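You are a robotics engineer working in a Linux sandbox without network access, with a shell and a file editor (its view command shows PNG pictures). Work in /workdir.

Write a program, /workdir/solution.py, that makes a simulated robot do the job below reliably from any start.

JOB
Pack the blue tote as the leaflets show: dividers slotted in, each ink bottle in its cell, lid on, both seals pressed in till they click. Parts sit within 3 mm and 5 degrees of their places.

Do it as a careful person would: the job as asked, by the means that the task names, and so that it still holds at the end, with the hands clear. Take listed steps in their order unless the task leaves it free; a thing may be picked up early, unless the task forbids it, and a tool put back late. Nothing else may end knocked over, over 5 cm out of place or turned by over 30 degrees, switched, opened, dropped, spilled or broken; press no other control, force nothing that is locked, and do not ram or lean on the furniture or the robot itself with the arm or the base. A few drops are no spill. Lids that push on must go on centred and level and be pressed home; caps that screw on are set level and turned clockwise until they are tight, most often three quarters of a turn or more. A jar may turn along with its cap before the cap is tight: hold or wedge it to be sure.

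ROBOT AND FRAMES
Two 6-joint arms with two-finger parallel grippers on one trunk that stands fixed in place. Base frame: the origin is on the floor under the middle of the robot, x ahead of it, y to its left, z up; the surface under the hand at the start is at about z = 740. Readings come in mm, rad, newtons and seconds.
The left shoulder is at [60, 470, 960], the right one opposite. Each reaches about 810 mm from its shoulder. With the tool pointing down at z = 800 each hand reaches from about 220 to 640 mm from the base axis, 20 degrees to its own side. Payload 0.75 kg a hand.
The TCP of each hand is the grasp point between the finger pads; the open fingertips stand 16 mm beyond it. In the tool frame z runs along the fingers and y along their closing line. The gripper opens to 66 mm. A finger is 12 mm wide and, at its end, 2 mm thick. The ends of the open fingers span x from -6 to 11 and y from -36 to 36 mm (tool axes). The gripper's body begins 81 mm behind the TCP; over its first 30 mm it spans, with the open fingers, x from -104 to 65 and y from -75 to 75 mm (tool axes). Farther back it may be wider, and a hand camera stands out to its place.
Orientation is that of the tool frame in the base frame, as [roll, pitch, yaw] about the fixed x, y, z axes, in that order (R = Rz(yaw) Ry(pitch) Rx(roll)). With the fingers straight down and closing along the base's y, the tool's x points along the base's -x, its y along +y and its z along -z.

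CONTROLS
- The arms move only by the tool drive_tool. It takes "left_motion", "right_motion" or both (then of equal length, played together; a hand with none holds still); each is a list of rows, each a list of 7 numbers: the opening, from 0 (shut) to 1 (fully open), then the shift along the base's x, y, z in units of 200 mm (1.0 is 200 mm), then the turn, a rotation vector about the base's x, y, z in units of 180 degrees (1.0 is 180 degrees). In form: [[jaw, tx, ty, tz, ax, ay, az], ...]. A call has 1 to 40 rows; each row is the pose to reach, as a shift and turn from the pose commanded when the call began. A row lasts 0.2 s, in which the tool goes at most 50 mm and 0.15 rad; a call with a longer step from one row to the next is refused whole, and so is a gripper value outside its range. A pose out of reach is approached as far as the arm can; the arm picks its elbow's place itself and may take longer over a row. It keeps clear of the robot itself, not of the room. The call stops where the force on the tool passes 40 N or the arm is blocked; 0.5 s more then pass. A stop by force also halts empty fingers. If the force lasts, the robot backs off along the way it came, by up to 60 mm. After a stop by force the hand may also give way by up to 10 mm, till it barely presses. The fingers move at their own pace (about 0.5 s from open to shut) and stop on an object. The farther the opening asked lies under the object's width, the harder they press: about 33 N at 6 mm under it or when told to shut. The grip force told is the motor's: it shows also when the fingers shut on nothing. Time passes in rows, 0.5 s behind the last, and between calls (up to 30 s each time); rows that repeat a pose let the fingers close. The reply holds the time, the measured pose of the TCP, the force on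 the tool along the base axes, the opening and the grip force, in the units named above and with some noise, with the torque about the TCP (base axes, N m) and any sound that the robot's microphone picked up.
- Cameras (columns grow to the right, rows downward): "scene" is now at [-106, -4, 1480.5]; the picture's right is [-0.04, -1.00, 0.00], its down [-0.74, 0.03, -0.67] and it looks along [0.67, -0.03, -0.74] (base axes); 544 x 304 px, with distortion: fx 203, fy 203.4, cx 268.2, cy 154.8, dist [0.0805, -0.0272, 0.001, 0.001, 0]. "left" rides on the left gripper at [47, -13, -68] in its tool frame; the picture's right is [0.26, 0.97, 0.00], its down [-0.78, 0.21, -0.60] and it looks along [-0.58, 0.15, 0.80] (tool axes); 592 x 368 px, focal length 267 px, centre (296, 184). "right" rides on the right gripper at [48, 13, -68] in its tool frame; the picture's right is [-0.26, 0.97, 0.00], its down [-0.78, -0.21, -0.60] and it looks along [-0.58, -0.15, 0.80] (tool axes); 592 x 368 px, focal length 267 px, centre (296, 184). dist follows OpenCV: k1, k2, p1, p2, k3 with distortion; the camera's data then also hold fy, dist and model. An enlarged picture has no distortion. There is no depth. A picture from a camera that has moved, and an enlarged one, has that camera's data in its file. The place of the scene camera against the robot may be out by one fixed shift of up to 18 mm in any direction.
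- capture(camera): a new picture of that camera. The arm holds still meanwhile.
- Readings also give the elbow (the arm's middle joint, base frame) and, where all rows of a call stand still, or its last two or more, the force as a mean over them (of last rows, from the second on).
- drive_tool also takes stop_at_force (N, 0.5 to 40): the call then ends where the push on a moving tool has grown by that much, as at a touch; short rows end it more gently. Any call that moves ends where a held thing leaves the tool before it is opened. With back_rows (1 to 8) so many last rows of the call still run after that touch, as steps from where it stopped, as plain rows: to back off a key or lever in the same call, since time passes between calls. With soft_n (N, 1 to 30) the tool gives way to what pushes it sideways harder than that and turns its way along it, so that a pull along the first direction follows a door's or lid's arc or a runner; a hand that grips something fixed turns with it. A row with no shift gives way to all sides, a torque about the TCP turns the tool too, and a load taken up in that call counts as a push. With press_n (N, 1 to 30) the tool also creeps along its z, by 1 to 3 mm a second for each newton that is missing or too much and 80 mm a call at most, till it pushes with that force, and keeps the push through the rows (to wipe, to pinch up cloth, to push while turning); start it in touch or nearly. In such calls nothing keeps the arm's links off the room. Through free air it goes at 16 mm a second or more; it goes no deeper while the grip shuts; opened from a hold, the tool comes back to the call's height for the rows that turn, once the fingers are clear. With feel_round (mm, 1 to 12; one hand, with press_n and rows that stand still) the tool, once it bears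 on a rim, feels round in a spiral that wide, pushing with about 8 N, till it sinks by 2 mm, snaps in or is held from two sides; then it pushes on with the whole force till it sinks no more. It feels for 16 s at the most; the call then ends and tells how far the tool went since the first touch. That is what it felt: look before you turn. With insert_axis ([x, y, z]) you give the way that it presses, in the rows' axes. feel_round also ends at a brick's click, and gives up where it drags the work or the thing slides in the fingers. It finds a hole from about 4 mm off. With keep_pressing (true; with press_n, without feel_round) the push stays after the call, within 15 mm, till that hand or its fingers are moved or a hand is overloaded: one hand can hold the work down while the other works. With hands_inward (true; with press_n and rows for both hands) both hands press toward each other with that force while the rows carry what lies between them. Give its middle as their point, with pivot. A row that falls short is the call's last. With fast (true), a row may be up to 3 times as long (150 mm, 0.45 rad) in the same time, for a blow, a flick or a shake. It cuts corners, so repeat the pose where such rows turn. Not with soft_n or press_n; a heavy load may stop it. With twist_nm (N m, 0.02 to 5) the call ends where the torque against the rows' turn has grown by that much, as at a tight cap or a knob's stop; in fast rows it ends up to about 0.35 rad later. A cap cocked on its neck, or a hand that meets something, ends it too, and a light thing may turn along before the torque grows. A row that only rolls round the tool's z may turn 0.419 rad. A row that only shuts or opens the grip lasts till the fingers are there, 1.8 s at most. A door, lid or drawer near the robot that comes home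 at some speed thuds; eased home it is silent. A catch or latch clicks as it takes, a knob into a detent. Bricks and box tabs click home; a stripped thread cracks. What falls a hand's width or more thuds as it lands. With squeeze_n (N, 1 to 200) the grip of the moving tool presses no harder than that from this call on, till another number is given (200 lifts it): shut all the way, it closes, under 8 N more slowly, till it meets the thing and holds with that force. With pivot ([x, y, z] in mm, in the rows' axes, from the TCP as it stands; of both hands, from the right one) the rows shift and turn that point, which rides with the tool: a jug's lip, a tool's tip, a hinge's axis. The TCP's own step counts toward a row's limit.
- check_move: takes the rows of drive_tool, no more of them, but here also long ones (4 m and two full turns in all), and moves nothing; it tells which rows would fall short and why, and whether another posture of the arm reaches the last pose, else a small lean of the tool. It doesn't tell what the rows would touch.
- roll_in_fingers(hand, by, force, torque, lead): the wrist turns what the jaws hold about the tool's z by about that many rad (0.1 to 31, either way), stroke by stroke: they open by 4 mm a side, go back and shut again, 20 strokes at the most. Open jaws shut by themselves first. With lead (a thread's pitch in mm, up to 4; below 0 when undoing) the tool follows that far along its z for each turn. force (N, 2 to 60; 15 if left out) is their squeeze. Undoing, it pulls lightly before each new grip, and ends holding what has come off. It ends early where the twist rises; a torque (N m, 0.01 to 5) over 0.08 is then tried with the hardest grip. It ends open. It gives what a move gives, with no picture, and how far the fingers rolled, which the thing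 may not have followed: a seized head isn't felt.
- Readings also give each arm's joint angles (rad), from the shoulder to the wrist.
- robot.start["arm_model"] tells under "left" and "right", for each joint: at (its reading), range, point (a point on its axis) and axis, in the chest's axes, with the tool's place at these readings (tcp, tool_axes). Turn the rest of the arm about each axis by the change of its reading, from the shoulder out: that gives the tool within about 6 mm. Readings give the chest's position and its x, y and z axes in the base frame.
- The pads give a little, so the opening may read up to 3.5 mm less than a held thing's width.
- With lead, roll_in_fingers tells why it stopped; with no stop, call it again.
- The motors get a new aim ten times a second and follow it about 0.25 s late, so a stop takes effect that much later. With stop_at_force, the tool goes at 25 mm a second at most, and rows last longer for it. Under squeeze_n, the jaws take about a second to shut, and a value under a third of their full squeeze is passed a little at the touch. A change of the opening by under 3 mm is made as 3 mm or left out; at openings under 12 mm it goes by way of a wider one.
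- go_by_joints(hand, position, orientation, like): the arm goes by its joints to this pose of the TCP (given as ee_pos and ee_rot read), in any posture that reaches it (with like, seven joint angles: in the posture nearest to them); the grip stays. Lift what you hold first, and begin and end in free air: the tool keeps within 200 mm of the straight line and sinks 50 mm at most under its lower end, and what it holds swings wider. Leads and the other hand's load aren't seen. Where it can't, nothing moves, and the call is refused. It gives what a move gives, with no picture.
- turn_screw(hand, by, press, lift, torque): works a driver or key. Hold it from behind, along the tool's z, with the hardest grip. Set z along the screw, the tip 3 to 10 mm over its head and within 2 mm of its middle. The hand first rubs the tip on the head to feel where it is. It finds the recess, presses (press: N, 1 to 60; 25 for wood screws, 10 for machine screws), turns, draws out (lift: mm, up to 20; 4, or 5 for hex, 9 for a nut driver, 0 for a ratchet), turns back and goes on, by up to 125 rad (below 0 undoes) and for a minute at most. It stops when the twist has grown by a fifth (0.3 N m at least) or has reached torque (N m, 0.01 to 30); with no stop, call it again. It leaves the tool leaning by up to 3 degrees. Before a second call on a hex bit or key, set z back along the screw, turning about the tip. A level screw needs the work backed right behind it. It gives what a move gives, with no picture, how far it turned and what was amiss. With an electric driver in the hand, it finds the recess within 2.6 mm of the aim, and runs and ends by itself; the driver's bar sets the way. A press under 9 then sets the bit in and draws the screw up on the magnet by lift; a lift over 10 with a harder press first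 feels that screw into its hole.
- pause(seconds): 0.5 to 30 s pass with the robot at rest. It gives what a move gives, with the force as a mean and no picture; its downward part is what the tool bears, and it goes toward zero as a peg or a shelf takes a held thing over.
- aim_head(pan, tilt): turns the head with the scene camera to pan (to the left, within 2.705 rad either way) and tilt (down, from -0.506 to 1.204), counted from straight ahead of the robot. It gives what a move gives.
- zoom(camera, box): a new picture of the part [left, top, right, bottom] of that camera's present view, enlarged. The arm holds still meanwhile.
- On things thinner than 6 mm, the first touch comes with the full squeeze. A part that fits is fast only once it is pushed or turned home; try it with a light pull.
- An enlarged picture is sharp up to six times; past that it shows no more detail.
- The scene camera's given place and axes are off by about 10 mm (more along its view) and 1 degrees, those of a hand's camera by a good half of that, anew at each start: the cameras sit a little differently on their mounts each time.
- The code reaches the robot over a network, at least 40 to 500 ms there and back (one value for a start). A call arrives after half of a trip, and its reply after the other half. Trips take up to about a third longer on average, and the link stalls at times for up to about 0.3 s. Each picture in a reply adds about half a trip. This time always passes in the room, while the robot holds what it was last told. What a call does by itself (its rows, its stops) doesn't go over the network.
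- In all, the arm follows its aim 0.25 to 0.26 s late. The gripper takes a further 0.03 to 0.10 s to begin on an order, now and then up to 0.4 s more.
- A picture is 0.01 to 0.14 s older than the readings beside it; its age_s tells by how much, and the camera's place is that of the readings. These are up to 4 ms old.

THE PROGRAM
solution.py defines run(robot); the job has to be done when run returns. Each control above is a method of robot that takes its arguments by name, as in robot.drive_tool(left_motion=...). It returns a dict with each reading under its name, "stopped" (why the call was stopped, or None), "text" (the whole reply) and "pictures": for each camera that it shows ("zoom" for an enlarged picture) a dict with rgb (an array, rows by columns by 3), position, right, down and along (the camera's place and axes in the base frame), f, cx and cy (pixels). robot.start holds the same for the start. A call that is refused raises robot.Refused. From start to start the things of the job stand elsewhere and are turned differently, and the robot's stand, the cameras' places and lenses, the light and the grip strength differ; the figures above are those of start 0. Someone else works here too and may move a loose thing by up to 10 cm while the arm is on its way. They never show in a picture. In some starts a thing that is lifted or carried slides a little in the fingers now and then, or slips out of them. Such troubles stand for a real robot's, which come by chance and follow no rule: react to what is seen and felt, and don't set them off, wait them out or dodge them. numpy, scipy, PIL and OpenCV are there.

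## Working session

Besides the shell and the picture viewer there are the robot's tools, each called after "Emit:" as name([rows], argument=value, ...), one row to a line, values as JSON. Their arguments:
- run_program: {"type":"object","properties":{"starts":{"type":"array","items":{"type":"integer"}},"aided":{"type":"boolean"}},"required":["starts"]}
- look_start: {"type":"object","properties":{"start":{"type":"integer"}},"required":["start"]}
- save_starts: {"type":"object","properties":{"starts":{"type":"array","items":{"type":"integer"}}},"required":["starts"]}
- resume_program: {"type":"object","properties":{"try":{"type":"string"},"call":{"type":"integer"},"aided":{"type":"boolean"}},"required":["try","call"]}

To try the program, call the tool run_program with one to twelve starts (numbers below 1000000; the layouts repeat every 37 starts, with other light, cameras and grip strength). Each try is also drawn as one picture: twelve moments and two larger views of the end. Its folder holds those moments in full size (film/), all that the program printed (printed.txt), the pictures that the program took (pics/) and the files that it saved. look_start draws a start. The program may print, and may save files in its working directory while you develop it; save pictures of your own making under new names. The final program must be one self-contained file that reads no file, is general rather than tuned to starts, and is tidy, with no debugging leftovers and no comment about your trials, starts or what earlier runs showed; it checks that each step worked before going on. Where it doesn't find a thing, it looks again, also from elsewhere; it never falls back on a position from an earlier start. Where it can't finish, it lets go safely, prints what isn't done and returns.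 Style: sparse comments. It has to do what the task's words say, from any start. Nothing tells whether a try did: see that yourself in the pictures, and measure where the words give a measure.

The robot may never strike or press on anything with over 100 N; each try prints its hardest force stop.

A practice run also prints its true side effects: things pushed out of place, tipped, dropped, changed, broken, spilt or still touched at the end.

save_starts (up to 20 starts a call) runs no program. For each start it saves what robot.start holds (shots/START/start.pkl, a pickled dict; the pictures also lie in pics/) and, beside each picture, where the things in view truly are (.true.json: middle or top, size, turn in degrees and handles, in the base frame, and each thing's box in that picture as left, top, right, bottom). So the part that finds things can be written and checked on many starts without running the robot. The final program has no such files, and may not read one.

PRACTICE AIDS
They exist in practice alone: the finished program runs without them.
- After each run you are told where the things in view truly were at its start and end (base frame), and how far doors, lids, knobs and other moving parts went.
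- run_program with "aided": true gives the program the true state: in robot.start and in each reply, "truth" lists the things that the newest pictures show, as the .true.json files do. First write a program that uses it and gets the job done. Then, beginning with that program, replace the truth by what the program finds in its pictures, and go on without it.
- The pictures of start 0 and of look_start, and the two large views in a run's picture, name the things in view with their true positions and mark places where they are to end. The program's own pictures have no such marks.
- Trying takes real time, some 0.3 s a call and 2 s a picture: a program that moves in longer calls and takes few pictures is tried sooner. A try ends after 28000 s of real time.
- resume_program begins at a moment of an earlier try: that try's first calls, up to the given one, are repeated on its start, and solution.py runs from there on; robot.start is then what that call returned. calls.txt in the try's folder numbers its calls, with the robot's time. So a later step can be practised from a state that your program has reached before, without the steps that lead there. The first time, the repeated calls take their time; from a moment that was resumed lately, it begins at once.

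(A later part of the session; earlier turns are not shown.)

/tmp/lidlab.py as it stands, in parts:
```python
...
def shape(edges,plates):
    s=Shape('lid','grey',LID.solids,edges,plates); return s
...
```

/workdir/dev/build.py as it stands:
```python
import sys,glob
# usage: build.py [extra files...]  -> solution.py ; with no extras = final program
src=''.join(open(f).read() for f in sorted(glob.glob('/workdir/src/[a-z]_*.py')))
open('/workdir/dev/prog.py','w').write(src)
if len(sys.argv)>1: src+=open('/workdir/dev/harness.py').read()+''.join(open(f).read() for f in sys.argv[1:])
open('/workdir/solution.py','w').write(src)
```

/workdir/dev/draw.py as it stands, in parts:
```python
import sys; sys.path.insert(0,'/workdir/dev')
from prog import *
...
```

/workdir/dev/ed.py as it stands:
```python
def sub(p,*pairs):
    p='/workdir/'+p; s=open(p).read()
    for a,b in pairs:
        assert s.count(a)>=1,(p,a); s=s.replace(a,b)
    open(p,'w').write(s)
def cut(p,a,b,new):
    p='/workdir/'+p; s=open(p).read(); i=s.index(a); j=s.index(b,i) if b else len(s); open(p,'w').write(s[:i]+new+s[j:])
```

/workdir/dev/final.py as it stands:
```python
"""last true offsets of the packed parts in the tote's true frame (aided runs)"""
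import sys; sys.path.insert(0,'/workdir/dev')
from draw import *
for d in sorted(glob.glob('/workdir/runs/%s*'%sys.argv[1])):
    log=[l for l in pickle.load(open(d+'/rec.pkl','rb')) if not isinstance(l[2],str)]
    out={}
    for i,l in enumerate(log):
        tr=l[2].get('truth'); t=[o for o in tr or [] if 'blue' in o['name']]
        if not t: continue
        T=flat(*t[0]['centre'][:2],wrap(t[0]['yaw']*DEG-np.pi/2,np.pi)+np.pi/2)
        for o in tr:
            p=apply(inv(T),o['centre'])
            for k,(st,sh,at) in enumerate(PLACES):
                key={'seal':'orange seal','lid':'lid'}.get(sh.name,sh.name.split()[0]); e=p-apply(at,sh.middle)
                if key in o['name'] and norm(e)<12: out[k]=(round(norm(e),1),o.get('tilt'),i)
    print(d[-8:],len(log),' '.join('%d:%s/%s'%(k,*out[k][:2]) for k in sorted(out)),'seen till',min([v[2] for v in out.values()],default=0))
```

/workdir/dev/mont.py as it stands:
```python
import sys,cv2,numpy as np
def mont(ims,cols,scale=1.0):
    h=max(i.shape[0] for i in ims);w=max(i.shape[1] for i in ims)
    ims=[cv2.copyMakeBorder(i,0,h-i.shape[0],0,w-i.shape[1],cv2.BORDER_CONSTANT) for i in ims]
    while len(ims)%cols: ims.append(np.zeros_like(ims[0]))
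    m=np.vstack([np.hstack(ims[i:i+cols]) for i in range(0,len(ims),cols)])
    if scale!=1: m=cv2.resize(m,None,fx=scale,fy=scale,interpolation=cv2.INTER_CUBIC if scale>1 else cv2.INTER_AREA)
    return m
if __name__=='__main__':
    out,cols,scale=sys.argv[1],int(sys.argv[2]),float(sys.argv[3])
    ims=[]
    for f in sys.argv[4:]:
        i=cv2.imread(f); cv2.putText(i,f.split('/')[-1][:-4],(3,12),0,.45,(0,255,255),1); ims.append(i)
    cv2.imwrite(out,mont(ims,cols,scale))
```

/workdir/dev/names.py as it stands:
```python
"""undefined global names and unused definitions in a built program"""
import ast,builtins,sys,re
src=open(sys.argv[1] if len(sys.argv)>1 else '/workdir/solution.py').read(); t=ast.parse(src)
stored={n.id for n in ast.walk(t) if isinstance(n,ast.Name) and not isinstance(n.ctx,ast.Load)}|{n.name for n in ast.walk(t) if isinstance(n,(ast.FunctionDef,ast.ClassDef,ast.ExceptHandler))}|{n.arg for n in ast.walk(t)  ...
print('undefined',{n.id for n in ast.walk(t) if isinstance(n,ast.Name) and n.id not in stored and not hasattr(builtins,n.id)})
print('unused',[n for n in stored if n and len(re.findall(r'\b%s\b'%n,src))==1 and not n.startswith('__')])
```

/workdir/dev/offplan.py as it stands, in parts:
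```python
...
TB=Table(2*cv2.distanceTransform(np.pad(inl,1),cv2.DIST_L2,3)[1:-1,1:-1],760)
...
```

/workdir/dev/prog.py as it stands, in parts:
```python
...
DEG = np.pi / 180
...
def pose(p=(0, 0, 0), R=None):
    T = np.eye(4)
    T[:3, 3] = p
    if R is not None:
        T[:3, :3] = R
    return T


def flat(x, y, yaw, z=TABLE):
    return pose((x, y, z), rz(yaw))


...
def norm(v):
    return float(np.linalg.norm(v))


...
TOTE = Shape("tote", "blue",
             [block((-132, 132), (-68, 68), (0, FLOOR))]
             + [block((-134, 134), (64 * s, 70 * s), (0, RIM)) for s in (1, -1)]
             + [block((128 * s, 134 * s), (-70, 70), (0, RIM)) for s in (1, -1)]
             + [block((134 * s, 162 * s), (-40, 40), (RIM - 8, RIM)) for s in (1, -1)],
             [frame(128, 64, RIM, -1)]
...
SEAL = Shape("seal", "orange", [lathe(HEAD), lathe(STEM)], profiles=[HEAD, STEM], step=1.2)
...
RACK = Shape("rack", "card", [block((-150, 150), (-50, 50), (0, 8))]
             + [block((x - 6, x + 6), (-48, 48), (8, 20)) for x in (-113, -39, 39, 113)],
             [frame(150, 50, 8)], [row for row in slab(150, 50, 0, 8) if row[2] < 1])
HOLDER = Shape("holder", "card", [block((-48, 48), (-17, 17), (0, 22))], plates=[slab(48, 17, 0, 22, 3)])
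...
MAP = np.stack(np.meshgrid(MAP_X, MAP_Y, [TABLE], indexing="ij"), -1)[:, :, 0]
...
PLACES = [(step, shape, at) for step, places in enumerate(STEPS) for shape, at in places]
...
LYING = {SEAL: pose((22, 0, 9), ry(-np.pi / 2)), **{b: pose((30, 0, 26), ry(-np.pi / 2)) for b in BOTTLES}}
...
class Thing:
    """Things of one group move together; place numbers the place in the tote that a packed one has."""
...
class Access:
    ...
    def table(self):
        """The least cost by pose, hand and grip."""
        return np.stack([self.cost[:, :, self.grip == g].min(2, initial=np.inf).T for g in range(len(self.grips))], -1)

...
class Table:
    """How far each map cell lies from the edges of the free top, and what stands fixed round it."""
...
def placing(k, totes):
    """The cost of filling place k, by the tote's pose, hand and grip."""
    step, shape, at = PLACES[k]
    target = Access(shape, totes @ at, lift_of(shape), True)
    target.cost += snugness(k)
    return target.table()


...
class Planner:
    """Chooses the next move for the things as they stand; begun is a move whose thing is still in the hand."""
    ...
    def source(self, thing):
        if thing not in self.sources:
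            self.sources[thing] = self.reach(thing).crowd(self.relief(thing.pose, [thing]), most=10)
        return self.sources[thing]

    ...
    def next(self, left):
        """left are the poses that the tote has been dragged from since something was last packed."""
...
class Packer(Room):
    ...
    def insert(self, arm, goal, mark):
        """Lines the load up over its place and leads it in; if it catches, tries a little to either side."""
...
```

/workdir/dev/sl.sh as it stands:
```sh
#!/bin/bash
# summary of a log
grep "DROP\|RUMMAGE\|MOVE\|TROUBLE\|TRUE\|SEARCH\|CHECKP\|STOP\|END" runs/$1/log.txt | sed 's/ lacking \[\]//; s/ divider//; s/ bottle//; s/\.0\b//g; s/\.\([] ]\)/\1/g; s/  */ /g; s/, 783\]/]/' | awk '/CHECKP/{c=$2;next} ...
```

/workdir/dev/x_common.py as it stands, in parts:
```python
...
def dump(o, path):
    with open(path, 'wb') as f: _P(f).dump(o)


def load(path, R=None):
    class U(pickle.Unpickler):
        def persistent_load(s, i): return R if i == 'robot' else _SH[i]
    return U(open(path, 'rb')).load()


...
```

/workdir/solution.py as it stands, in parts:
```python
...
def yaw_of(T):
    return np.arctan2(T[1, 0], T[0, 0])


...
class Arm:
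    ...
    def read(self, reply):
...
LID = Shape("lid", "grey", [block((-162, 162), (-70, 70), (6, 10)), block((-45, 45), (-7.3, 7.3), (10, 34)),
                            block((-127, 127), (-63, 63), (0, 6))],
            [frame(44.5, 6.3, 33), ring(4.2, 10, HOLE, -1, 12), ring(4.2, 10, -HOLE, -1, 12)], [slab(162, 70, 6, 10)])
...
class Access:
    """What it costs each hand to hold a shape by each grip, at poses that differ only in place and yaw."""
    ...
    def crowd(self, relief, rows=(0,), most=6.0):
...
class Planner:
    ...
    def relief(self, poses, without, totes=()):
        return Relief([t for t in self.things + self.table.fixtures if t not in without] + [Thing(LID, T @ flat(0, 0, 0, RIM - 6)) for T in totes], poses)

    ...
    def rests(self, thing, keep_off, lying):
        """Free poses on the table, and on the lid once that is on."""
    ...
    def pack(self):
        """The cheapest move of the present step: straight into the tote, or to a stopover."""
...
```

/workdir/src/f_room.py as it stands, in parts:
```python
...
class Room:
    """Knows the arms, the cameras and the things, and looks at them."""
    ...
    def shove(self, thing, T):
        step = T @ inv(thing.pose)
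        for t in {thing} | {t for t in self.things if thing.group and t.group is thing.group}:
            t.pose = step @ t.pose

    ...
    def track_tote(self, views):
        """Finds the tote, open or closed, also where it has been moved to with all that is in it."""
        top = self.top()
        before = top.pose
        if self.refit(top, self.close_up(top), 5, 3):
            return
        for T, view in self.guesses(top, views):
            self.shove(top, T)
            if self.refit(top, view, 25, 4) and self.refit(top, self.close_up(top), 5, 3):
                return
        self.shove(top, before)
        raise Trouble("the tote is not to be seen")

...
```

```bash
cd /workdir && cat dev/offplan.py | head -50; cat > /tmp/t1.py <<'E'
import sys,os; os.chdir('/workdir'); sys.path.insert(0,'dev')
from draw import *
for x,yaw in ((510,83),(483,81),(548,90)):
  for y in range(-160,160,20):
    T=flat(x,y,yaw*DEG)
    print(x,y,[placing(k,T[None])[0].min(1).round(1).tolist() for k in (12,13,14)])
E
python /tmp/t1.py
```

```text
import sys,os,time; os.chdir('/workdir'); sys.path.insert(0,'dev')
from prog import *
from layouts import things
def world(s,rng):
    out=[]
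    for t in things(s):
        n=t['name']; c=t['centre']; yaw=t['yaw']*DEG
        if 'blue' in n: out.append(Thing(TOTE,flat(c[0],c[1],wrap(yaw-np.pi/2,np.pi)+np.pi/2)))
        elif 'long' in n:
            out.append(Thing(LONG,flat(c[0],c[1],yaw,748))); R=flat(c[0],c[1],wrap(yaw+np.pi/2,np.pi)-np.pi/2)@pose((0,-36,0))
            out+= [Thing(RACK,R),Thing(HOLDER,R@flat(198,0,np.pi/2,0))]
        elif 'short' in n: out.append(Thing(SHORT,flat(c[0],c[1],yaw,748)))
        elif 'bottle' in n: out.append(Thing(BOTTLE[n.split()[0]],flat(c[0],c[1],0)))
        elif 'lid' in n: out.append(Thing(LID,flat(c[0],c[1],yaw)))
        elif 'seal' in n: out.append(Thing(SEAL,flat(c[0],c[1],yaw+np.pi)@pose((-6,0,0))@LYING[SEAL]))
    hold=[t for t in out if t.shape is HOLDER][0]
    if any(min(s.distance(apply(inv(hold.pose)@t.pose,t.shape.skin)).min() for s in HOLDER.solids)<10 for t in out if t is not hold): out.remove(hold)
    if sum(t.shape is SEAL for t in out)<2: out.append(Thing(SEAL,flat(300,-480,1)@LYING[SEAL]))
    return out
inl=np.zeros(MAP.shape[:2],np.uint8); inl[(MAP[...,0]>235)&(MAP[...,0]<760)&(np.abs(MAP[...,1])<680)]=1
TB=Table(2*cv2.distanceTransform(np.pad(inl,1),cv2.DIST_L2,3)[1:-1,1:-1],760)
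if __name__=='__main__':
  for s in eval(sys.argv[1]):
    T=world(s,np.random.default_rng(s)); t0=time.time(); log=[]; worst=0
    for n in range(45):
        P=Planner(T,TB)
        if not P.todo: break
        m=P.next()
        if m is None: log.append('STUCK %s'%[PLACES[k][1].name for k in P.now]); break
        t=m.thing; t.pose=m.goal; t.place=m.place; t.group=TOTE if t.place is not None or t.shape is TOTE else None
        if t.shape is TOTE:
            for o in T:
                if o.place is not None: o.pose=t.pose@PLACES[o.place][2]
            log.append('T(%d,%d,%d)'%(*t.pose[:2,3],yaw_of(t.pose)/DEG))
        else: log.append(m.hand[0].upper()+t.name[:2]+('%.0f'%m.cost if m.place is not None else '^' if m.goal[2,3]>800 else '~'))
    print(s,len(log),' '.join(log),'%.0fs'%(time.time()-t0),flush=True)
510 -160 [[inf, 0.1], [0.6, 0.4], [inf, 0.4]]
510 -140 [[inf, 0.1], [0.4, 0.5], [inf, 0.4]]
510 -120 [[inf, 0.1], [0.4, 0.8], [inf, 0.4]]
510 -100 [[inf, 0.2], [0.4, 1.1], [inf, 0.4]]
510 -80 [[inf, 0.3], [0.4, 1.2], [inf, 0.4]]
510 -60 [[inf, 0.3], [0.4, 1.6], [inf, 0.4]]
510 -40 [[2.8, 0.5], [0.4, 2.9], [inf, 0.5]]
510 -20 [[1.9, 0.6], [0.4, 5.1], [inf, 0.5]]
510 0 [[1.4, 0.8], [0.4, inf], [2.0, 0.4]]
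510 20 [[1.1, 0.9], [0.4, inf], [1.4, 0.4]]
510 40 [[0.8, 1.2], [0.4, inf], [1.3, 0.4]]
510 60 [[0.6, 1.8], [0.5, inf], [1.2, 0.4]]
510 80 [[0.5, 2.5], [0.5, inf], [1.0, 0.4]]
510 100 [[0.3, inf], [0.5, inf], [0.6, 0.4]]
510 120 [[0.2, inf], [0.5, inf], [0.4, 0.4]]
510 140 [[0.2, inf], [0.4, inf], [0.4, 0.4]]
483 -160 [[inf, 0.0], [0.4, 0.4], [inf, 0.4]]
483 -140 [[inf, 0.0], [0.4, 0.4], [inf, 0.4]]
483 -120 [[inf, 0.0], [0.4, 0.5], [inf, 0.4]]
483 -100 [[inf, 0.1], [0.4, 0.8], [inf, 0.4]]
483 -80 [[inf, 0.1], [0.4, 1.1], [inf, 0.4]]
483 -60 [[2.4, 0.2], [0.4, 1.3], [inf, 0.4]]
483 -40 [[1.7, 0.3], [0.4, 2.0], [inf, 0.4]]
483 -20 [[1.2, 0.3], [0.4, 3.6], [2.0, 0.4]]
483 0 [[0.9, 0.5], [0.4, inf], [1.4, 0.4]]
483 20 [[0.7, 0.6], [0.4, inf], [1.2, 0.5]]
483 40 [[0.5, 0.8], [0.5, inf], [1.1, 0.5]]
483 60 [[0.3, 0.9], [0.5, inf], [0.9, 0.4]]
483 80 [[0.3, 1.4], [0.5, inf], [0.5, 0.4]]
483 100 [[0.2, 2.1], [0.4, inf], [0.4, 0.4]]
483 120 [[0.1, 2.8], [0.4, inf], [0.4, 0.4]]
483 140 [[0.1, inf], [0.4, inf], [0.4, 0.4]]
548 -160 [[inf, 0.3], [0.8, 0.5], [inf, 0.5]]
548 -140 [[inf, 0.4], [0.6, 0.8], [inf, 0.5]]
548 -120 [[inf, 0.5], [0.4, 1.1], [inf, 0.5]]
548 -100 [[inf, 0.6], [0.4, 1.3], [inf, 0.4]]
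548 -80 [[inf, 0.8], [0.4, 1.2], [inf, 0.4]]
548 -60 [[inf, 1.0], [0.4, 1.6], [inf, 0.4]]
548 -40 [[inf, 1.2], [0.4, 2.9], [inf, 0.4]]
548 -20 [[3.0, 1.6], [0.4, inf], [inf, 0.4]]
548 0 [[2.2, 2.2], [0.4, inf], [inf, 0.4]]
548 20 [[1.6, 3.0], [0.4, inf], [inf, 0.4]]
548 40 [[1.2, inf], [0.4, inf], [2.9, 0.4]]
548 60 [[1.0, inf], [0.4, inf], [1.6, 0.4]]
548 80 [[0.8, inf], [0.4, inf], [1.2, 0.4]]
548 100 [[0.6, inf], [0.4, inf], [1.3, 0.4]]
548 120 [[0.5, inf], [0.5, inf], [1.1, 0.4]]
548 140 [[0.4, inf], [0.5, inf], [0.8, 0.6]]
```

```bash
cd /workdir && cat > /tmp/t2.py <<'E'
import sys,os; os.chdir('/workdir'); sys.path.insert(0,'dev')
from draw import *
from offplan import TB
def world(tote,seal,holder,rack,done):
    T=flat(tote[0],tote[1],tote[2]*DEG); out=[Thing(TOTE,T)]
    for k,(st,sh,at) in enumerate(PLACES):
        if st<4 or k==done:
            t=Thing(sh,T@at,TOTE); t.place=k; out.append(t)
    out+=[Thing(RACK,flat(rack[0],rack[1],rack[2]*DEG)),Thing(HOLDER,flat(holder[0],holder[1],-np.pi/2+np.pi/2))]
    out.append(Thing(SEAL,flat(seal[0],seal[1],seal[2]*DEG+np.pi)@pose((-6,0,0))@LYING[SEAL]))
    return out
if __name__=='__main__':
  rng=np.random.default_rng(0)
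  for name,totes,seal,holder,rack in (('567',[(510,83,83),(513,125,83)],(302,-280,111),(365,-255),(365,-50,-90)),('569',[(483,37,81),(483,77,81)],(302,-325,-169),(315,-255),(336,-62,-89))):
    for tote in totes:
      for j in range(4):
        s=np.add(seal,(j>0)*rng.normal(size=3)*[1.5,1.5,3])
        W=world(tote,s,holder,rack,13); P=Planner(W,TB); t=W[-1]
        src=P.source(t).table()[0]; m=P.next([])
        print(name,tote,s.round(),'src',src.min().round(1),[(h,g,round(src[h,g],1)) for h,g in np.argwhere(src<np.inf)][:5],'->',m and (type(m).__name__,m.thing.name,m.hand,getattr(m,'place',0),round(getattr(m,'cost',0),1)))
E
python /tmp/t2.py
```

```text
567 (510, 83, 83) [ 302. -280.  111.] src 1.3 [(np.int64(1), np.int64(22), np.float64(1.3))] -> ('Move', 'seal', 'right', None, np.float64(7.9))
567 (510, 83, 83) [ 302. -281.  112.] src 1.3 [(np.int64(1), np.int64(22), np.float64(1.3))] -> ('Move', 'seal', 'right', None, np.float64(7.9))
567 (510, 83, 83) [ 304. -279.  109.] src 1.3 [(np.int64(1), np.int64(22), np.float64(1.3))] -> ('Move', 'seal', 'right', None, np.float64(7.9))
567 (510, 83, 83) [ 300. -281.  111.] src 1.3 [(np.int64(1), np.int64(3), np.float64(1.7)), (np.int64(1), np.int64(6), np.float64(1.5)), (np.int64(1), np.int64(22), np.float64(1.3)), (np.int64(1), np.int64(29), np.float64(4.4))] -> ('Move', 'seal', 'right', 14, np.float64(2.9))
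567 (513, 125, 83) [ 302. -280.  111.] src 1.3 [(np.int64(1), np.int64(22), np.float64(1.3))] -> ('Move', 'seal', 'right', None, np.float64(7.9))
567 (513, 125, 83) [ 301. -281.  110.] src 1.3 [(np.int64(1), np.int64(22), np.float64(1.3))] -> ('Move', 'seal', 'right', None, np.float64(7.9))
567 (513, 125, 83) [ 303. -278.  111.] src 1.3 [(np.int64(1), np.int64(22), np.float64(1.3))] -> ('Move', 'seal', 'right', None, np.float64(7.9))
567 (513, 125, 83) [ 304. -281.  112.] src 1.3 [(np.int64(1), np.int64(22), np.float64(1.3))] -> ('Move', 'seal', 'right', None, np.float64(7.9))
569 (483, 37, 81) [ 302. -325. -169.] src 0.8 [(np.int64(1), np.int64(12), np.float64(2.9)), (np.int64(1), np.int64(13), np.float64(1.1)), (np.int64(1), np.int64(15), np.float64(0.8)), (np.int64(1), np.int64(17), np.float64(0.8)), (np.int64(1), np.int64(19), np.float64(3.1))] -> ('Move', 'seal', 'right', None, np.float64(7.0))
569 (483, 37, 81) [ 301. -326. -168.] src 0.8 [(np.int64(1), np.int64(12), np.float64(2.9)), (np.int64(1), np.int64(13), np.float64(1.1)), (np.int64(1), np.int64(15), np.float64(0.8)), (np.int64(1), np.int64(17), np.float64(0.8)), (np.int64(1), np.int64(19), np.float64(3.1))] -> ('Move', 'seal', 'right', None, np.float64(7.0))
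569 (483, 37, 81) [ 300. -325. -169.] src 0.8 [(np.int64(1), np.int64(12), np.float64(2.9)), (np.int64(1), np.int64(13), np.float64(1.1)), (np.int64(1), np.int64(15), np.float64(0.8)), (np.int64(1), np.int64(17), np.float64(0.8)), (np.int64(1), np.int64(19), np.float64(3.1))] -> ('Move', 'seal', 'right', None, np.float64(7.0))
569 (483, 37, 81) [ 303. -325. -168.] src 0.8 [(np.int64(1), np.int64(12), np.float64(2.9)), (np.int64(1), np.int64(13), np.float64(1.1)), (np.int64(1), np.int64(15), np.float64(0.8)), (np.int64(1), np.int64(17), np.float64(0.8)), (np.int64(1), np.int64(19), np.float64(3.1))] -> ('Move', 'seal', 'right', None, np.float64(7.0))
569 (483, 77, 81) [ 302. -325. -169.] src 0.8 [(np.int64(1), np.int64(12), np.float64(2.9)), (np.int64(1), np.int64(13), np.float64(1.1)), (np.int64(1), np.int64(15), np.float64(0.8)), (np.int64(1), np.int64(17), np.float64(0.8)), (np.int64(1), np.int64(19), np.float64(3.1))] -> ('Move', 'seal', 'right', None, np.float64(7.0))
569 (483, 77, 81) [ 304. -327. -164.] src 0.8 [(np.int64(1), np.int64(13), np.float64(1.1)), (np.int64(1), np.int64(15), np.float64(0.8)), (np.int64(1), np.int64(17), np.float64(0.8)), (np.int64(1), np.int64(19), np.float64(3.1)), (np.int64(1), np.int64(22), np.float64(1.3))] -> ('Move', 'seal', 'right', None, np.float64(7.0))
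569 (483, 77, 81) [ 304. -324. -168.] src 0.8 [(np.int64(1), np.int64(12), np.float64(1.7)), (np.int64(1), np.int64(13), np.float64(1.1)), (np.int64(1), np.int64(15), np.float64(0.8)), (np.int64(1), np.int64(17), np.float64(0.8)), (np.int64(1), np.int64(19), np.float64(3.1))] -> ('Move', 'seal', 'right', None, np.float64(7.0))
569 (483, 77, 81) [ 302. -323. -163.] src 0.8 [(np.int64(1), np.int64(13), np.float64(1.1)), (np.int64(1), np.int64(15), np.float64(0.8)), (np.int64(1), np.int64(17), np.float64(0.8)), (np.int64(1), np.int64(19), np.float64(3.1)), (np.int64(1), np.int64(22), np.float64(1.3))] -> ('Move', 'seal', 'right', None, np.float64(7.0))
```

```bash
cd /workdir && cat > /tmp/t3.py <<'E'
import sys; sys.path.insert(0,'/tmp')
from t2 import *
rng=np.random.default_rng(1)
def table(near,far,left,right):
    inl=np.zeros(MAP.shape[:2],np.uint8); inl[(MAP[...,0]>near)&(MAP[...,0]<far)&(MAP[...,1]<left)&(MAP[...,1]>right)]=1
    return Table(2*cv2.distanceTransform(np.pad(inl,1),cv2.DIST_L2,3)[1:-1,1:-1],far)
for name,tote,seal,holder,rack,near in (('567',(510,83,83),(302,-280,111),(365,-255),(365,-50,-90),250),('569',(483,37,81),(302,-325,-169),(315,-255),(336,-62,-89),200)):
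    for j in range(10):
        s=np.add(seal,rng.normal(size=3)*[2,2,5])+[0,0,180*(j%2)]
        W=world(np.add(tote,rng.normal(size=3)*[3,3,1]),s,holder,rack,13); P=Planner(W,table(near+rng.normal()*8,near+460,550,-650)); t=W[-1]
        src=P.source(t).table()[0]; m=P.next([])
        print(name,s.round(),'src',src.min().round(1),[(int(h),int(g),float(round(src[h,g],1))) for h,g in np.argwhere(src<np.inf)][:5],'->',m and (type(m).__name__,m.thing.name,m.hand,getattr(m,'place',0),float(round(getattr(m,'cost',0),1))),flush=True)
E
python /tmp/t3.py; cat dev/x_6.py; sed -n 60,200p dev/x_common.py; cat dev/x_spy.py
```

```text
567 [ 303. -278.  113.] src 1.3 [(1, 22, 1.3)] -> ('Move', 'seal', 'right', None, 7.9)
567 [ 303. -279.  292.] src 0.6 [(1, 3, 1.8), (1, 5, 1.5), (1, 6, 1.6), (1, 7, 1.5), (1, 8, 0.6)] -> ('Move', 'seal', 'right', 14, 1.4)
567 [ 301. -279.  111.] src 1.3 [(1, 22, 1.3)] -> ('Move', 'seal', 'right', None, 7.9)
567 [ 301. -277.  296.] src 1.3 [(1, 3, 1.8), (1, 5, 1.5), (1, 6, 1.6), (1, 7, 1.5), (1, 8, 1.3)] -> ('Move', 'seal', 'right', 14, 2.1)
567 [ 302. -280.  122.] src 1.3 [(1, 8, 1.6), (1, 22, 1.3)] -> ('Move', 'seal', 'right', 14, 2.4)
567 [ 303. -281.  283.] src 0.6 [(1, 5, 1.6), (1, 6, 1.6), (1, 7, 1.5), (1, 8, 0.6), (1, 9, 0.8)] -> ('Move', 'seal', 'right', 14, 1.4)
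567 [ 302. -282.  111.] src 1.3 [(1, 22, 1.3), (1, 29, 4.4)] -> ('Move', 'seal', 'right', None, 7.9)
567 [ 304. -279.  287.] src 0.6 [(1, 3, 1.9), (1, 5, 1.5), (1, 6, 1.6), (1, 7, 1.5), (1, 8, 0.6)] -> ('Move', 'seal', 'right', 14, 1.4)
567 [ 304. -280.  105.] src 1.3 [(1, 22, 1.3), (1, 23, 1.5)] -> ('Move', 'seal', 'right', None, 7.9)
567 [ 300. -280.  289.] src 0.6 [(1, 3, 1.9), (1, 5, 1.5), (1, 6, 1.6), (1, 7, 1.5), (1, 8, 0.6)] -> ('Move', 'seal', 'right', 14, 1.4)
569 [ 304. -326. -173.] src 0.8 [(1, 12, 1.6), (1, 13, 1.1), (1, 15, 0.8), (1, 17, 0.8), (1, 19, 3.1)] -> ('Move', 'seal', 'right', None, 7.0)
569 [ 299. -325.    9.] src 0.4 [(1, 6, 1.4), (1, 8, 0.4), (1, 10, 0.8), (1, 12, 1.1), (1, 13, 1.4)] -> ('Move', 'seal', 'right', 14, 1.2)
569 [ 304. -324. -172.] src 0.8 [(1, 12, 1.6), (1, 13, 1.1), (1, 15, 0.8), (1, 17, 0.8), (1, 19, 3.1)] -> ('Move', 'seal', 'right', None, 7.0)
569 [ 303. -325.   10.] src 0.4 [(1, 6, 1.4), (1, 8, 0.4), (1, 10, 0.8), (1, 12, 1.1), (1, 13, 1.4)] -> ('Move', 'seal', 'right', 14, 1.2)
569 [ 299. -324. -172.] src 0.8 [(1, 13, 1.1), (1, 15, 0.8), (1, 17, 0.8), (1, 19, 3.1), (1, 22, 1.3)] -> ('Move', 'seal', 'right', None, 7.0)
569 [ 303. -327.    3.] src 0.4 [(1, 6, 1.4), (1, 8, 0.4), (1, 10, 0.8), (1, 12, 1.1), (1, 13, 1.3)] -> ('Move', 'seal', 'right', 14, 1.2)
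569 [ 302. -323. -169.] src 0.8 [(1, 12, 2.9), (1, 13, 1.1), (1, 15, 0.8), (1, 17, 0.8), (1, 19, 3.1)] -> ('Move', 'seal', 'right', None, 7.0)
569 [ 303. -322.    3.] src 0.4 [(1, 6, 1.4), (1, 8, 0.4), (1, 10, 0.8), (1, 11, 1.0), (1, 12, 1.1)] -> ('Move', 'seal', 'right', 14, 1.2)
569 [ 299. -324. -173.] src 0.8 [(1, 13, 1.1), (1, 15, 0.8), (1, 17, 0.8), (1, 19, 3.1), (1, 22, 1.3)] -> ('Move', 'seal', 'right', None, 7.0)
569 [ 303. -325.    7.] src 0.4 [(1, 6, 1.4), (1, 8, 0.4), (1, 10, 0.8), (1, 12, 1.1), (1, 13, 1.3)] -> ('Move', 'seal', 'right', 14, 1.2)
RESUME = None
MAXT = 12
class Abort(Exception): pass


def run(robot):
    R = Rec(robot); spy(R)
    try:
        room = restore(R, *RESUME) if RESUME else Packer(R)
        if RESUME: room.begin = lambda: None
        nm, pf, rc, sr = Packer.next_move, Packer.perform, Packer.recover, Packer.search
        tally = [0, 0]
        def next_move(s):
            R.verbose = 0
            if tally[0] >= MAXT or tally[1] > 50: raise Abort()
            tally[1] += 1
            if s.table:
                for h in HANDS: s.rest(h)
                b = s.__dict__.pop('begin', None)
                if s.__dict__.get('done') is not None: report(s, R, s.__dict__.pop('done'))
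                R.say('CHECKPOINT', checkpoint(s), 't', R.t)
            t0 = time.process_time(); m = nm(s)
            R.say('MOVE', describe(m), 'cpu %.0f' % (time.process_time() - t0), 'lacking', [x.name for x in s.lacking()]); R.verbose = 1
            return m
        def perform(s, m):
            try: pf(s, m); s.done = m.thing
            except Trouble as e: R.say('TROUBLE', e); tally[0] += 1; raise
        def search(s):
            a = s.lacking(); sr(s); R.say('SEARCH', [x.name for x in a], '->', [x.name for x in s.lacking()])
        Packer.next_move, Packer.perform, Packer.search = next_move, perform, search
        au = Packer.audit
        def audit(s):
            things = [t for t in s.things if t.place is not None]
            R.verbose = 1; au(s); R.verbose = 0
            for t in things:
                if t.place is None or t not in s.things: R.say('TROUBLE audit', t.name, t in s.things); tally[0] += 0.5
        Packer.audit = audit
        cal = Packer.calibrate
        def calibrate(s, h):
            r = cal(s, h); R.say('CAL', h, r, len(s.rig.seen), s.rig.offset(h) / DEG); return r
        Packer.calibrate = calibrate
        try: room.work()
        except Abort: R.say('ABORT'); print('abort'); R.save(); return
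        except (Trouble, R.Refused) as e: print('stopped:', e); R.say('STOPPED', e, traceback.format_exc()[-400:])
        room.finish()
        if room.__dict__.get('done') is not None: report(room, R, room.done)
        print('undone', len(room.undone())); R.say('END', len(room.undone()), R.t, 'cpu', time.process_time())
    except Exception:
        R.say(traceback.format_exc()[-900:]); print('CRASH')
    R.save()


def spy(R):
    """logs the fits and the steps, and keeps a drawing of each fit"""
    os.makedirs('fits', exist_ok=True)
    init, count = Fit.__init__, [0]
    def fit_init(s, shape, prior, doubt, views, but=None):
        init(s, shape, prior, doubt, views, but)
        if not R.__dict__.get('verbose'): return
        count[0] += 1
        d = gap(prior @ pose(shape.middle), s.pose @ pose(shape.middle)); d[3:] /= DEG
        sd = np.sqrt(np.diag(moved(s.doubt, pose(shape.middle)))) * [1, 1, 1, 57, 57, 57] if s.count else ''
        R.say('   fit%d %s %s n%s s%.2f d%s sd%s' % (count[0], shape.name[:6], '+'.join(v.camera[0] for v in views), s.matched, s.share, d, sd))
        for k, v in enumerate(views):
            im = cv2.resize(v.rgb[:, :, ::-1].astype(np.uint8), None, fx=1.5, fy=1.5, interpolation=cv2.INTER_CUBIC)
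            E = s.visible(v)
            for p in v.project(apply(s.pose, E[:, :3])) * 1.5:
                cv2.circle(im, (int((p[0] - .5) * 16), int((p[1] - .5) * 16)), 14, (0, 255, 0) if shape.colour != 'green' else (255, 0, 255), -1, cv2.LINE_AA, 4)
            cv2.imwrite('fits/%d_%d.jpg' % (count[0], k), im)
    Fit.__init__ = fit_init
    def wrap_method(cls, name, show):
        f = getattr(cls, name)
        def g(s, *a, **k):
            r = f(s, *a, **k)
            if R.__dict__.get('verbose'): R.say('  ', name, show(s, a, r))
            return r
        setattr(cls, name, g)
    wrap_method(Arm, 'grip', lambda s, a, r: '%.1f %s' % (r, rel(last[0], s) if last[0] and a[0] else ''))
    last = [None, None]
    def rel(s, arm):
        if arm.hand in s.held: last[:] = s, s.held[arm.hand][0]
        thing = last[1]
        if not thing or thing.place is None and arm.hand not in s.held: return ''
        o, t = true_of(R, thing), true_of(R, s.tote)
        if not (o and t): return ''
        T = flat(*t['centre'][:2], yaw_of(s.tote.pose))
        return 'true%s tilt%s' % (apply(inv(T), o['centre']), o['tilt'])
    wrap_method(Packer, 'bring', lambda s, a, r: 'h%d miss%s F%s %s' % (a[2], (a[0].tool() - s.aim(*a[:4]))[:3, 3], a[0].force, rel(s, a[0])))
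    wrap_method(Packer, 'withdraw', lambda s, a, r: rel(s, a[0]))
    follow = Arm.follow
    def fol(s, path, *a, **k):
        r = follow(s, path, *a, **k)
        if s.load < 0: R.say('   push %.0f' % (-9.81 * s.load), (s.tool() - forward(s.hand, path[-1] + s.offset))[:3, 3], s.force, [(o['centre'], o['tilt']) for o in R.truth or [] if ('lid' in o['name'] or 'orange' in o['name']) and o['centre'][2] > 790])
        return r
    Arm.follow = fol


def describe(m):
    if isinstance(m, Push): return '%s PUSH %s %s by %s' % (m.hand, m.thing.name, m.thing.pose[:2, 3].round(), m.step.round())
    T, G = m.thing.pose @ m.take, m.goal @ m.leave
    return '%s %s %s->%s place %s cost %.1f tilt %d,%d' % (m.hand, m.thing.name, m.thing.pose[:2, 3].round(), m.goal[:2, 3].round(), m.place, m.cost,
                                                           np.arccos(min(1, -T[2, 2])) / DEG, np.arccos(min(1, -G[2, 2])) / DEG)


def report(room, R, thing):
    """true pose of a thing in the tote's true frame"""
    R.capture(camera='scene')
    o, t = true_of(R, thing), true_of(R, room.tote)
    if o and t:
        T = flat(*t['centre'][:2], yaw_of(room.tote.pose) + wrap(t['yaw'] * DEG - yaw_of(room.tote.pose), np.pi))
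        at = apply(inv(T), o['centre']) - apply(PLACES[thing.place][2], thing.shape.middle) if thing.place is not None else o['centre'] - apply(thing.pose, thing.shape.middle)
        R.say('   TRUE', thing.name, at, 'tilt', o.get('tilt'), 'yaw', round(wrap(o['yaw'] - t['yaw'], 90), 1), 'tote', t['centre'], t['yaw'])
```

```bash
cd /workdir && cp solution.py bak/v16_clean.py && python - <<'E'
s=open('dev/x_6.py').read()
if 'closed.pkl' not in s:
    s=s.replace("            return m\n","            if m.thing.shape is LID and m.thing.place is not None: dump((s.things, s.table, s.left), 'closed.pkl'); print('closed drag')\n            return m\n",1)
open('dev/x_6.py','w').write(s)
E
python dev/build.py dev/x_common.py dev/x_spy.py dev/x_6.py
```

```text
(no output)
```

Emit:
run_program(starts=[567,569], aided=true)

```text
start 567: the program ran to its end; ended at 1603 s after 1075 calls; force stops 0; side effects: none; picture: runs/046_start567/film.png
truly, at the start (base frame, mm): blue tote middle [532.0, -106.0, 783.0], turned 100.0 degrees; long divider middle [401.0, -50.0, 774.0], turned -90.0 degrees; short divider middle [365.0, 28.0, 774.0], turned -90.0 degrees; short divider middle [365.0, -128.0, 774.0], turned -90.0 degrees; short divider middle [329.0, 28.0, 774.0], turned -90.0 degrees; red ink bottle middle [521.0, 313.0, 776.0], turned -130.0 degrees; black ink bottle middle [324.0, 257.0, 776.0], turned 78.0 degrees; yellow ink bottle middle [654.0, 158.0, 776.0], turned 97.0 degrees; green ink bottle middle [332.0, 370.0, 776.0], turned 67.0 degrees; green ink bottle middle [460.0, 122.0, 776.0], turned -95.0 degrees; yellow ink bottle middle [423.0, 361.0, 776.0], turned 25.0 degrees; black ink bottle middle [614.0, 342.0, 776.0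], turned -128.0 degrees; red ink bottle middle [376.0, 180.0, 776.0], turned 98.0 degrees; grey tote lid middle [510.0, -442.0, 757.0], turned 159.0 degrees; orange seal middle [288.0, -26.0, 749.0], turned -148.0 degrees; orange seal middle [302.0, -280.0, 749.0], turned 111.0 degrees
truly, at the end (base frame, mm): blue tote middle [523.0, 124.0, 783.0], turned 82.0 degrees; grey tote lid middle [524.0, 124.0, 837.0], turned -98.0 degrees; orange seal middle [543.0, 269.0, 830.0], turned 84.0 degrees; orange seal middle [503.0, -22.0, 830.0], turned -64.0 degrees; seal holder middle [365.0, -255.0, 751.0], turned -90.0 degrees
closed drag
undone 0

start 569: the program ran to its end; ended at 1545 s after 1022 calls; force stops 0; side effects: none; picture: runs/046_start569/film.png
truly, at the start (base frame, mm): blue tote middle [529.0, -151.0, 783.0], turned 99.0 degrees; long divider middle [372.0, -61.0, 774.0], turned -89.0 degrees; short divider middle [334.0, 16.0, 774.0], turned -89.0 degrees; short divider middle [337.0, -140.0, 774.0], turned -89.0 degrees; short divider middle [298.0, 15.0, 774.0], turned -89.0 degrees; red ink bottle middle [403.0, 444.0, 776.0], turned -7.0 degrees; black ink bottle middle [295.0, 169.0, 776.0], turned 85.0 degrees; yellow ink bottle middle [459.0, 224.0, 776.0], turned 108.0 degrees; green ink bottle middle [373.0, 300.0, 776.0], turned 173.0 degrees; green ink bottle middle [516.0, 344.0, 776.0], turned -33.0 degrees; yellow ink bottle middle [297.0, 255.0, 776.0], turned 91.0 degrees; black ink bottle middle [485.0, 83.0, 776.0], turned -25.0 degrees; red ink bottle middle [387.0, 146.0, 776.0], turned -86.0 degrees; grey tote lid middle [461.0, -488.0, 757.0], turned -165.0 degrees; orange seal middle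 [352.0, -307.0, 749.0], turned -51.0 degrees; orange seal middle [302.0, -325.0, 749.0], turned -169.0 degrees
truly, at the end (base frame, mm): blue tote middle [485.0, 79.0, 783.0], turned 82.0 degrees; grey tote lid middle [486.0, 79.0, 837.0], turned 82.0 degrees; orange seal middle [506.0, 224.0, 830.0], turned 4.0 degrees; orange seal middle [465.0, -67.0, 830.0], turned -30.0 degrees; seal holder middle [315.0, -255.0, 751.0], turned -90.0 degrees; leaflet middle [701.0, 256.0, 873.0], turned -89.0 degrees
closed drag
undone 0
```

```bash
cd /workdir && cp bak/v16_clean.py solution.py; dev/sl.sh 046_start567 | tail -9; dev/sl.sh 046_start569 | tail -9; python dev/final.py 046; cat > /tmp/t4.py <<'E'
import sys,os; os.chdir('/workdir'); sys.path.insert(0,'dev')
from draw import *
for r in ('046_start567','046_start569'):
    things,table,left=load('runs/%s/closed.pkl'%r)
    for t in things:
        if t.place is None or t.place>11: print(t.name,t.pose[:3,3].round(),round(yaw_of(t.pose)/DEG),t.pose[:3,2].round(2),t.place,t.failures)
    P=Planner(things,table); t=P.loose[0]; src=P.source(t).table()[0]
    print(P.now,len(left),[(int(h),int(g),float(round(src[h,g],1))) for h,g in np.argwhere(src<np.inf)])
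    k=P.now[0]; relief = P.relief(P.tote.pose @ np.array([PLACES[k][2]]), [])
    tg=Access(SEAL,[P.tote.pose@PLACES[k][2]],35,True).crowd(relief).table()[0]
    print([(int(h),int(g),float(round(tg[h,g],1))) for h,g in np.argwhere(tg<np.inf)])
    print('rests',len(P.rests(t,(),True)),P.pack())
E
python /tmp/t4.py
```

```text
666 MOVE left yellow [654 158]->[544 110] place 6 cost 1.2 tilt 31,30 cpu 1 => [ 1.3 -0.7 -0.3] tilt 0 yaw 7 tote [510, 82] 83
722 MOVE left red [520 314]->[528 -17] place 10 cost 1.4 tilt 39,39 cpu 1 => [ 0.7 0.6 -0.3] tilt 0 yaw 34 tote [510, 82] 83
770 MOVE left green [330 372]->[463 -10] place 5 cost 1.6 tilt 16,16 cpu 1 => [ 0.7 1.1 -0.3] tilt 0 yaw 22 tote [510, 82] 83
835 MOVE right lid [ 506 -444]->[507 82] place 12 cost 4 tilt 44,45 cpu 4 => [-1 -0.1 0 ] tilt 0 yaw 0 tote [510, 83] 83
909 MOVE left seal [299 -19]->[524 227] place 13 cost 3.3 tilt 15,74 cpu 1 => [ 0.1 -0.1 0 ] tilt 0 yaw 1 tote [510, 82] 83
962 MOVE left lid [507 81]->[520 120] place None cost 0.8 tilt 26,27 cpu 1 => [ 1.1 -0.9 0 ] tilt 0 yaw 0 tote [522, 123] 82
992 MOVE right seal [ 305 -297]->[ 339 -336] place None cost 8.7 tilt 4,4 cpu 1 => [ 4.2 -1.8 0 ] tilt 91 yaw -32 tote [522, 123] 82
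1024 MOVE right seal [ 341 -339]->[501 -21] place 14 cost 2 tilt 30,60 cpu 1 => [-0.4 -0.5 0 ] tilt 0 yaw 34 tote [523, 124] 82
1024 END 0 1602.7 cpu 90.599538191
654 MOVE left red [404 450]->[507 -59] place 10 cost 1.8 tilt 40,39 cpu 1 => [ 0.5 -0.9 -0.3] tilt 0 yaw 9 tote [488, 39] 81
698 MOVE left green [375 304]->[443 -49] place 5 cost 2.9 tilt 23,23 cpu 1 => [ 0.3 -0.2 -0.3] tilt 0 yaw 38 tote [488, 39] 81
782 MOVE right lid [ 466 -488]->[489 41] place 12 cost 1.5 tilt 36,36 cpu 4 => [-0 0 0] tilt 0 yaw 1 tote [488, 39] 81
833 MOVE right seal [ 345 -294]->[285 157] place None cost 7.9 tilt 30,30 cpu 1 => [ 7 -1 0] tilt 91 yaw 7 tote [488, 39] 81
865 MOVE left seal [293 159]->[509 187] place 13 cost 2 tilt 15,74 cpu 2 => [ 0.6 -1.5 0 ] tilt 0 yaw 11 tote [488, 38] 82
917 MOVE left lid [488 41]->[490 80] place None cost 1 tilt 26,27 cpu 2 => [ 1.1 -0.9 0 ] tilt 0 yaw 0 tote [485, 78] 82
945 MOVE right seal [ 321 -321]->[ 339 -304] place None cost 7.8 tilt 14,14 cpu 1 => [-6.8 -3.2 0 ] tilt 91 yaw -34 tote [485, 78] 82
974 MOVE right seal [ 336 -307]->[468 -65] place 14 cost 2 tilt 30,60 cpu 1 => [-0.4 -0.5 0 ] tilt 0 yaw -22 tote [485, 79] 82
974 END 0 1544.7 cpu 90.538900478
start567 1075 0:1.4/0 1:1.4/0 2:0.6/0 3:0.5/0 4:0.9/0 5:1.0/0 6:0.9/0 7:0.4/0 8:1.4/0 9:1.7/0 10:0.6/0 11:0.9/0 12:1.0/0 13:0.7/0 14:0.6/0 seen till 907
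start569 1022 0:1.0/0 1:1.0/0 2:1.2/0 3:1.3/0 4:0.9/0 5:0.4/0 6:0.6/0 7:0.6/0 8:1.2/0 9:1.7/0 10:1.1/0 11:1.1/0 12:1.0/0 13:0.8/0 14:0.6/0 seen till 831
tote [506.  82. 742.] 83 [ 0.   -0.01  1.  ] None 0
rack [363. -51. 740.] -90 [0. 0. 1.] None 0
lid [507.  81. 822.] 83 [ 0.   -0.01  1.  ] 12 0
holder [ 362. -256.  740.] -180 [0. 0. 1.] None 0
seal [525. 227. 817.] 83 [ 0.   -0.01  1.  ] 13 0
seal [ 305. -297.  749.] 113 [-0.37  0.93 -0.  ] None 0
[14] 0 [(1, 22, 1.3)]
[]
rests 1765 None
tote [487.  41. 743.] 82 [ 0.01 -0.01  1.  ] None 0
rack [338. -61. 740.] -88 [ 0. -0.  1.] None 0
lid [488.  41. 823.] 82 [ 0.01 -0.01  1.  ] 12 0
holder [ 318. -254.  740.] -180 [ 0. -0.  1.] None 0
seal [ 321. -321.  749.] -170 [-0.98 -0.19 -0.  ] None 0
seal [509. 186. 818.] 67 [ 0.01 -0.01  1.  ] 13 0
[14] 0 [(1, 12, 2.0), (1, 13, 1.4), (1, 15, 0.8), (1, 17, 0.8), (1, 19, 3.1), (1, 22, 1.3), (1, 23, 1.4), (1, 28, 5.1), (1, 29, 3.9)]
[]
rests 1699 None
```

```bash
cd /workdir && cat > /tmp/t5.py <<'E'
import sys,os,re; os.chdir('/workdir'); sys.path.insert(0,'dev')
from draw import *
for d in sorted(glob.glob('runs/046_*'))+sorted(glob.glob('runs/043_*')):
    fs=sorted(glob.glob(d+'/room*.pkl'),key=lambda f:int(re.findall(r'room(\d+)',f)[0])); out=[]; prev=None
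    for f in fs:
        r=load(f); T=r.tote.pose; n=T[:3,:3].T@Z
        out.append(('|' if prev is not None and norm((T-prev)[:2,3])>15 else '')+'%.1f/%.0f'%(np.hypot(*n[:2])/DEG,T[2,3]-740)); prev=T
    print(d[-3:],' '.join(out),flush=True)
E
time python /tmp/t5.py
```

```text
567 0.0/0 0.1/0 0.1/0 0.1/0 0.2/0 0.2/0 |0.0/0 0.0/0 0.1/0 0.1/0 0.1/0 0.1/0 0.1/0 0.1/0 0.1/0 0.2/1 0.3/1 0.4/2 |0.0/0 0.1/0
569 0.0/0 0.0/0 0.1/0 0.1/0 0.1/1 0.2/0 |0.0/0 0.2/1 0.3/1 0.3/2 0.4/2 0.4/2 0.5/2 0.5/3 0.5/3 0.5/3 0.5/3 0.5/3 |0.0/0 0.1/-0
512 0.0/0 0.1/0 |0.0/0 0.1/0 0.2/0 0.2/1 0.2/1 0.2/1 |0.0/-0 0.1/-0 0.1/0 0.1/0 0.2/0 0.2/0 0.2/0 0.2/0 |0.0/0 0.1/-0 0.1/-1 0.2/-1 0.2/-1 0.2/-1 0.2/-1 0.2/-1 |0.0/0 0.1/0 0.2/0 0.2/1 0.2/1 0.2/1 0.2/1 0.2/1 0.3/1 |0.0/-0
513 0.0/0 |0.0/0 0.1/0 0.1/0 0.1/0 0.2/0 0.2/0 0.2/0 0.2/0 0.2/0 0.2/0 0.2/0 0.2/0 0.2/0 0.2/0 0.2/0 0.2/0 0.2/1
514 0.0/0 |0.0/0 0.0/-0 0.1/-0 0.1/-0 0.1/-0 0.1/-0 0.1/-0 |0.0/0 0.0/0 0.1/0 0.1/0 0.1/0 0.1/0 0.1/0 0.1/0 0.1/0 0.1/0 0.1/0 0.2/0
515 0.0/0 0.0/0 |0.0/-0 0.0/0 0.0/0 0.0/0 0.0/0 0.1/0 |0.0/-0 0.0/0 0.0/0 0.1/0 0.1/0 0.1/0 0.1/0 0.1/1 0.1/1 0.1/1 0.1/1 0.1/1 0.1/1 0.1/1 0.1/1 0.1/1 0.1/1
516 0.0/0 0.0/0 0.1/0 |0.0/0 0.1/-0 0.1/-0 0.1/-0 0.1/-0 0.1/-0 0.1/-0 0.1/-0 0.1/-0 0.1/-0 0.1/-0 0.1/-0 0.1/-0 0.1/0 0.1/0 0.1/0 0.1/0 0.1/0 0.2/0 0.2/0
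517 0.0/0 |0.0/0 |0.0/0 0.0/0 0.1/1 |0.0/0 0.0/0 0.0/0 0.1/0 0.1/0 0.1/1 0.2/1 0.2/1 0.2/1 0.2/1 0.2/1 0.2/1 0.2/1 0.2/1 0.3/1 0.3/1
520 0.0/0 0.1/0 |0.0/-0 0.1/-0 0.1/-0 0.1/-0 0.1/-0 |0.0/0 0.1/-0 0.1/-0 0.1/-0 0.1/-0 0.1/-0 0.1/-0 0.2/-0 0.2/-0 0.2/-0 0.2/-0 0.2/-0 0.2/-0 0.2/0 0.2/0
522 0.0/0 0.1/0 |0.0/0 0.1/-0 0.1/-0 0.1/-0 0.1/-0 0.1/-0 |0.0/-0 0.1/-0 0.2/0 0.2/0 0.2/0 0.2/0 0.2/0 0.2/0 0.2/0 |0.0/0 0.1/0 0.1/0 |0.0/0 0.1/-0 0.1/-0 0.2/-0 0.2/-0 0.2/-0 0.2/-0 0.2/-0 0.2/-0 0.2/-0 0.2/-0 0.2/-0 0.2/0 0.3/0 0.3/0
523 0.0/0 0.0/0 0.1/0 0.1/0 0.1/-0 |0.0/0 0.0/-0 0.1/-0 0.1/-0 0.1/-0 0.1/-0 0.1/-0 0.1/-0 0.1/-0 0.1/-0 0.1/-0 0.1/0 0.2/0
524 0.0/0 |0.0/0 0.1/0 0.1/0 0.2/0 0.2/0 0.2/0 0.3/0 0.3/0 0.3/0 0.3/0 0.3/0 0.3/0 0.3/0 0.3/0 0.3/0 0.4/0
532 0.0/0 0.0/0 0.1/-0 0.1/-0 0.1/-0 0.1/-0 |0.0/0 0.0/-0 0.0/-0 0.0/-1 0.1/-1 0.1/-1 0.1/-1 0.1/-1 0.1/-1 0.1/-1 0.1/-1 0.1/-1 0.0/-1 0.1/-1
537 0.0/0 0.1/0 |0.0/0 0.1/0 0.1/0 0.1/0 0.2/0 |0.0/0 0.1/0 0.1/0 0.1/0 0.2/0 0.2/0 0.2/0 0.2/0 0.2/0 0.2/1 0.2/1 0.2/1 0.2/1
real	0m2.906s
user	0m1.061s
sys	0m1.233s
```

```bash
cd /workdir && python - <<'E'
import sys; sys.path.insert(0,'/workdir/dev')
from ed import *
sub('src/f_room.py',('''with all that is in it."""
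        top = self.top()
''','''with all that is in it."""
        self.shove(self.tote, flat(*self.tote.pose[:2, 3], yaw_of(self.tote.pose)))
        top = self.top()
'''))
E
python dev/build.py && python dev/names.py && diff bak/v16_clean.py solution.py; cat > /tmp/t6.py <<'E'
import sys,os; os.chdir('/workdir'); sys.path.insert(0,'dev')
from draw import *
for r in ('046_start567','046_start569'):
  for ax in (0,1):
    out=[]
    for tilt in (-.4,-.3,-.2,-.1,0,.1,.2,.3,.4):
        things,table,left=load('runs/%s/closed.pkl'%r)
        room=Room.__new__(Room); room.things=things; tote=[t for t in things if t.shape is TOTE][0]
        room.shove(tote,flat(*tote.pose[:2,3],yaw_of(tote.pose))@pose(R=(rx,ry)[ax](tilt*DEG)))
        m=Planner(things,table).pack(); out.append('%.1f:%s'%(tilt,m and '%s%.1f'%(m.thing.name,m.cost)))
    print(r,ax,' '.join(out),flush=True)
E
python /tmp/t6.py
```

```text
undefined set()
unused []
1666a1667
>         self.shove(self.tote, flat(*self.tote.pose[:2, 3], yaw_of(self.tote.pose)))
046_start567 0 -0.4:seal8.7 -0.3:seal8.7 -0.2:seal8.7 -0.1:seal7.9 0.0:seal7.9 0.1:seal7.9 0.2:seal8.7 0.3:seal8.7 0.4:seal8.7
046_start567 1 -0.4:None -0.3:seal9.6 -0.2:seal8.7 -0.1:seal8.7 0.0:seal7.9 0.1:seal7.9 0.2:seal7.9 0.3:seal7.9 0.4:seal7.9
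046_start569 0 -0.4:seal7.8 -0.3:seal7.8 -0.2:seal7.8 -0.1:seal7.0 0.0:seal7.0 0.1:seal7.0 0.2:seal7.8 0.3:seal7.8 0.4:seal7.8
046_start569 1 -0.4:None -0.3:seal8.7 -0.2:seal7.8 -0.1:seal7.8 0.0:seal7.0 0.1:seal7.0 0.2:seal7.0 0.3:seal7.0 0.4:seal7.0
```

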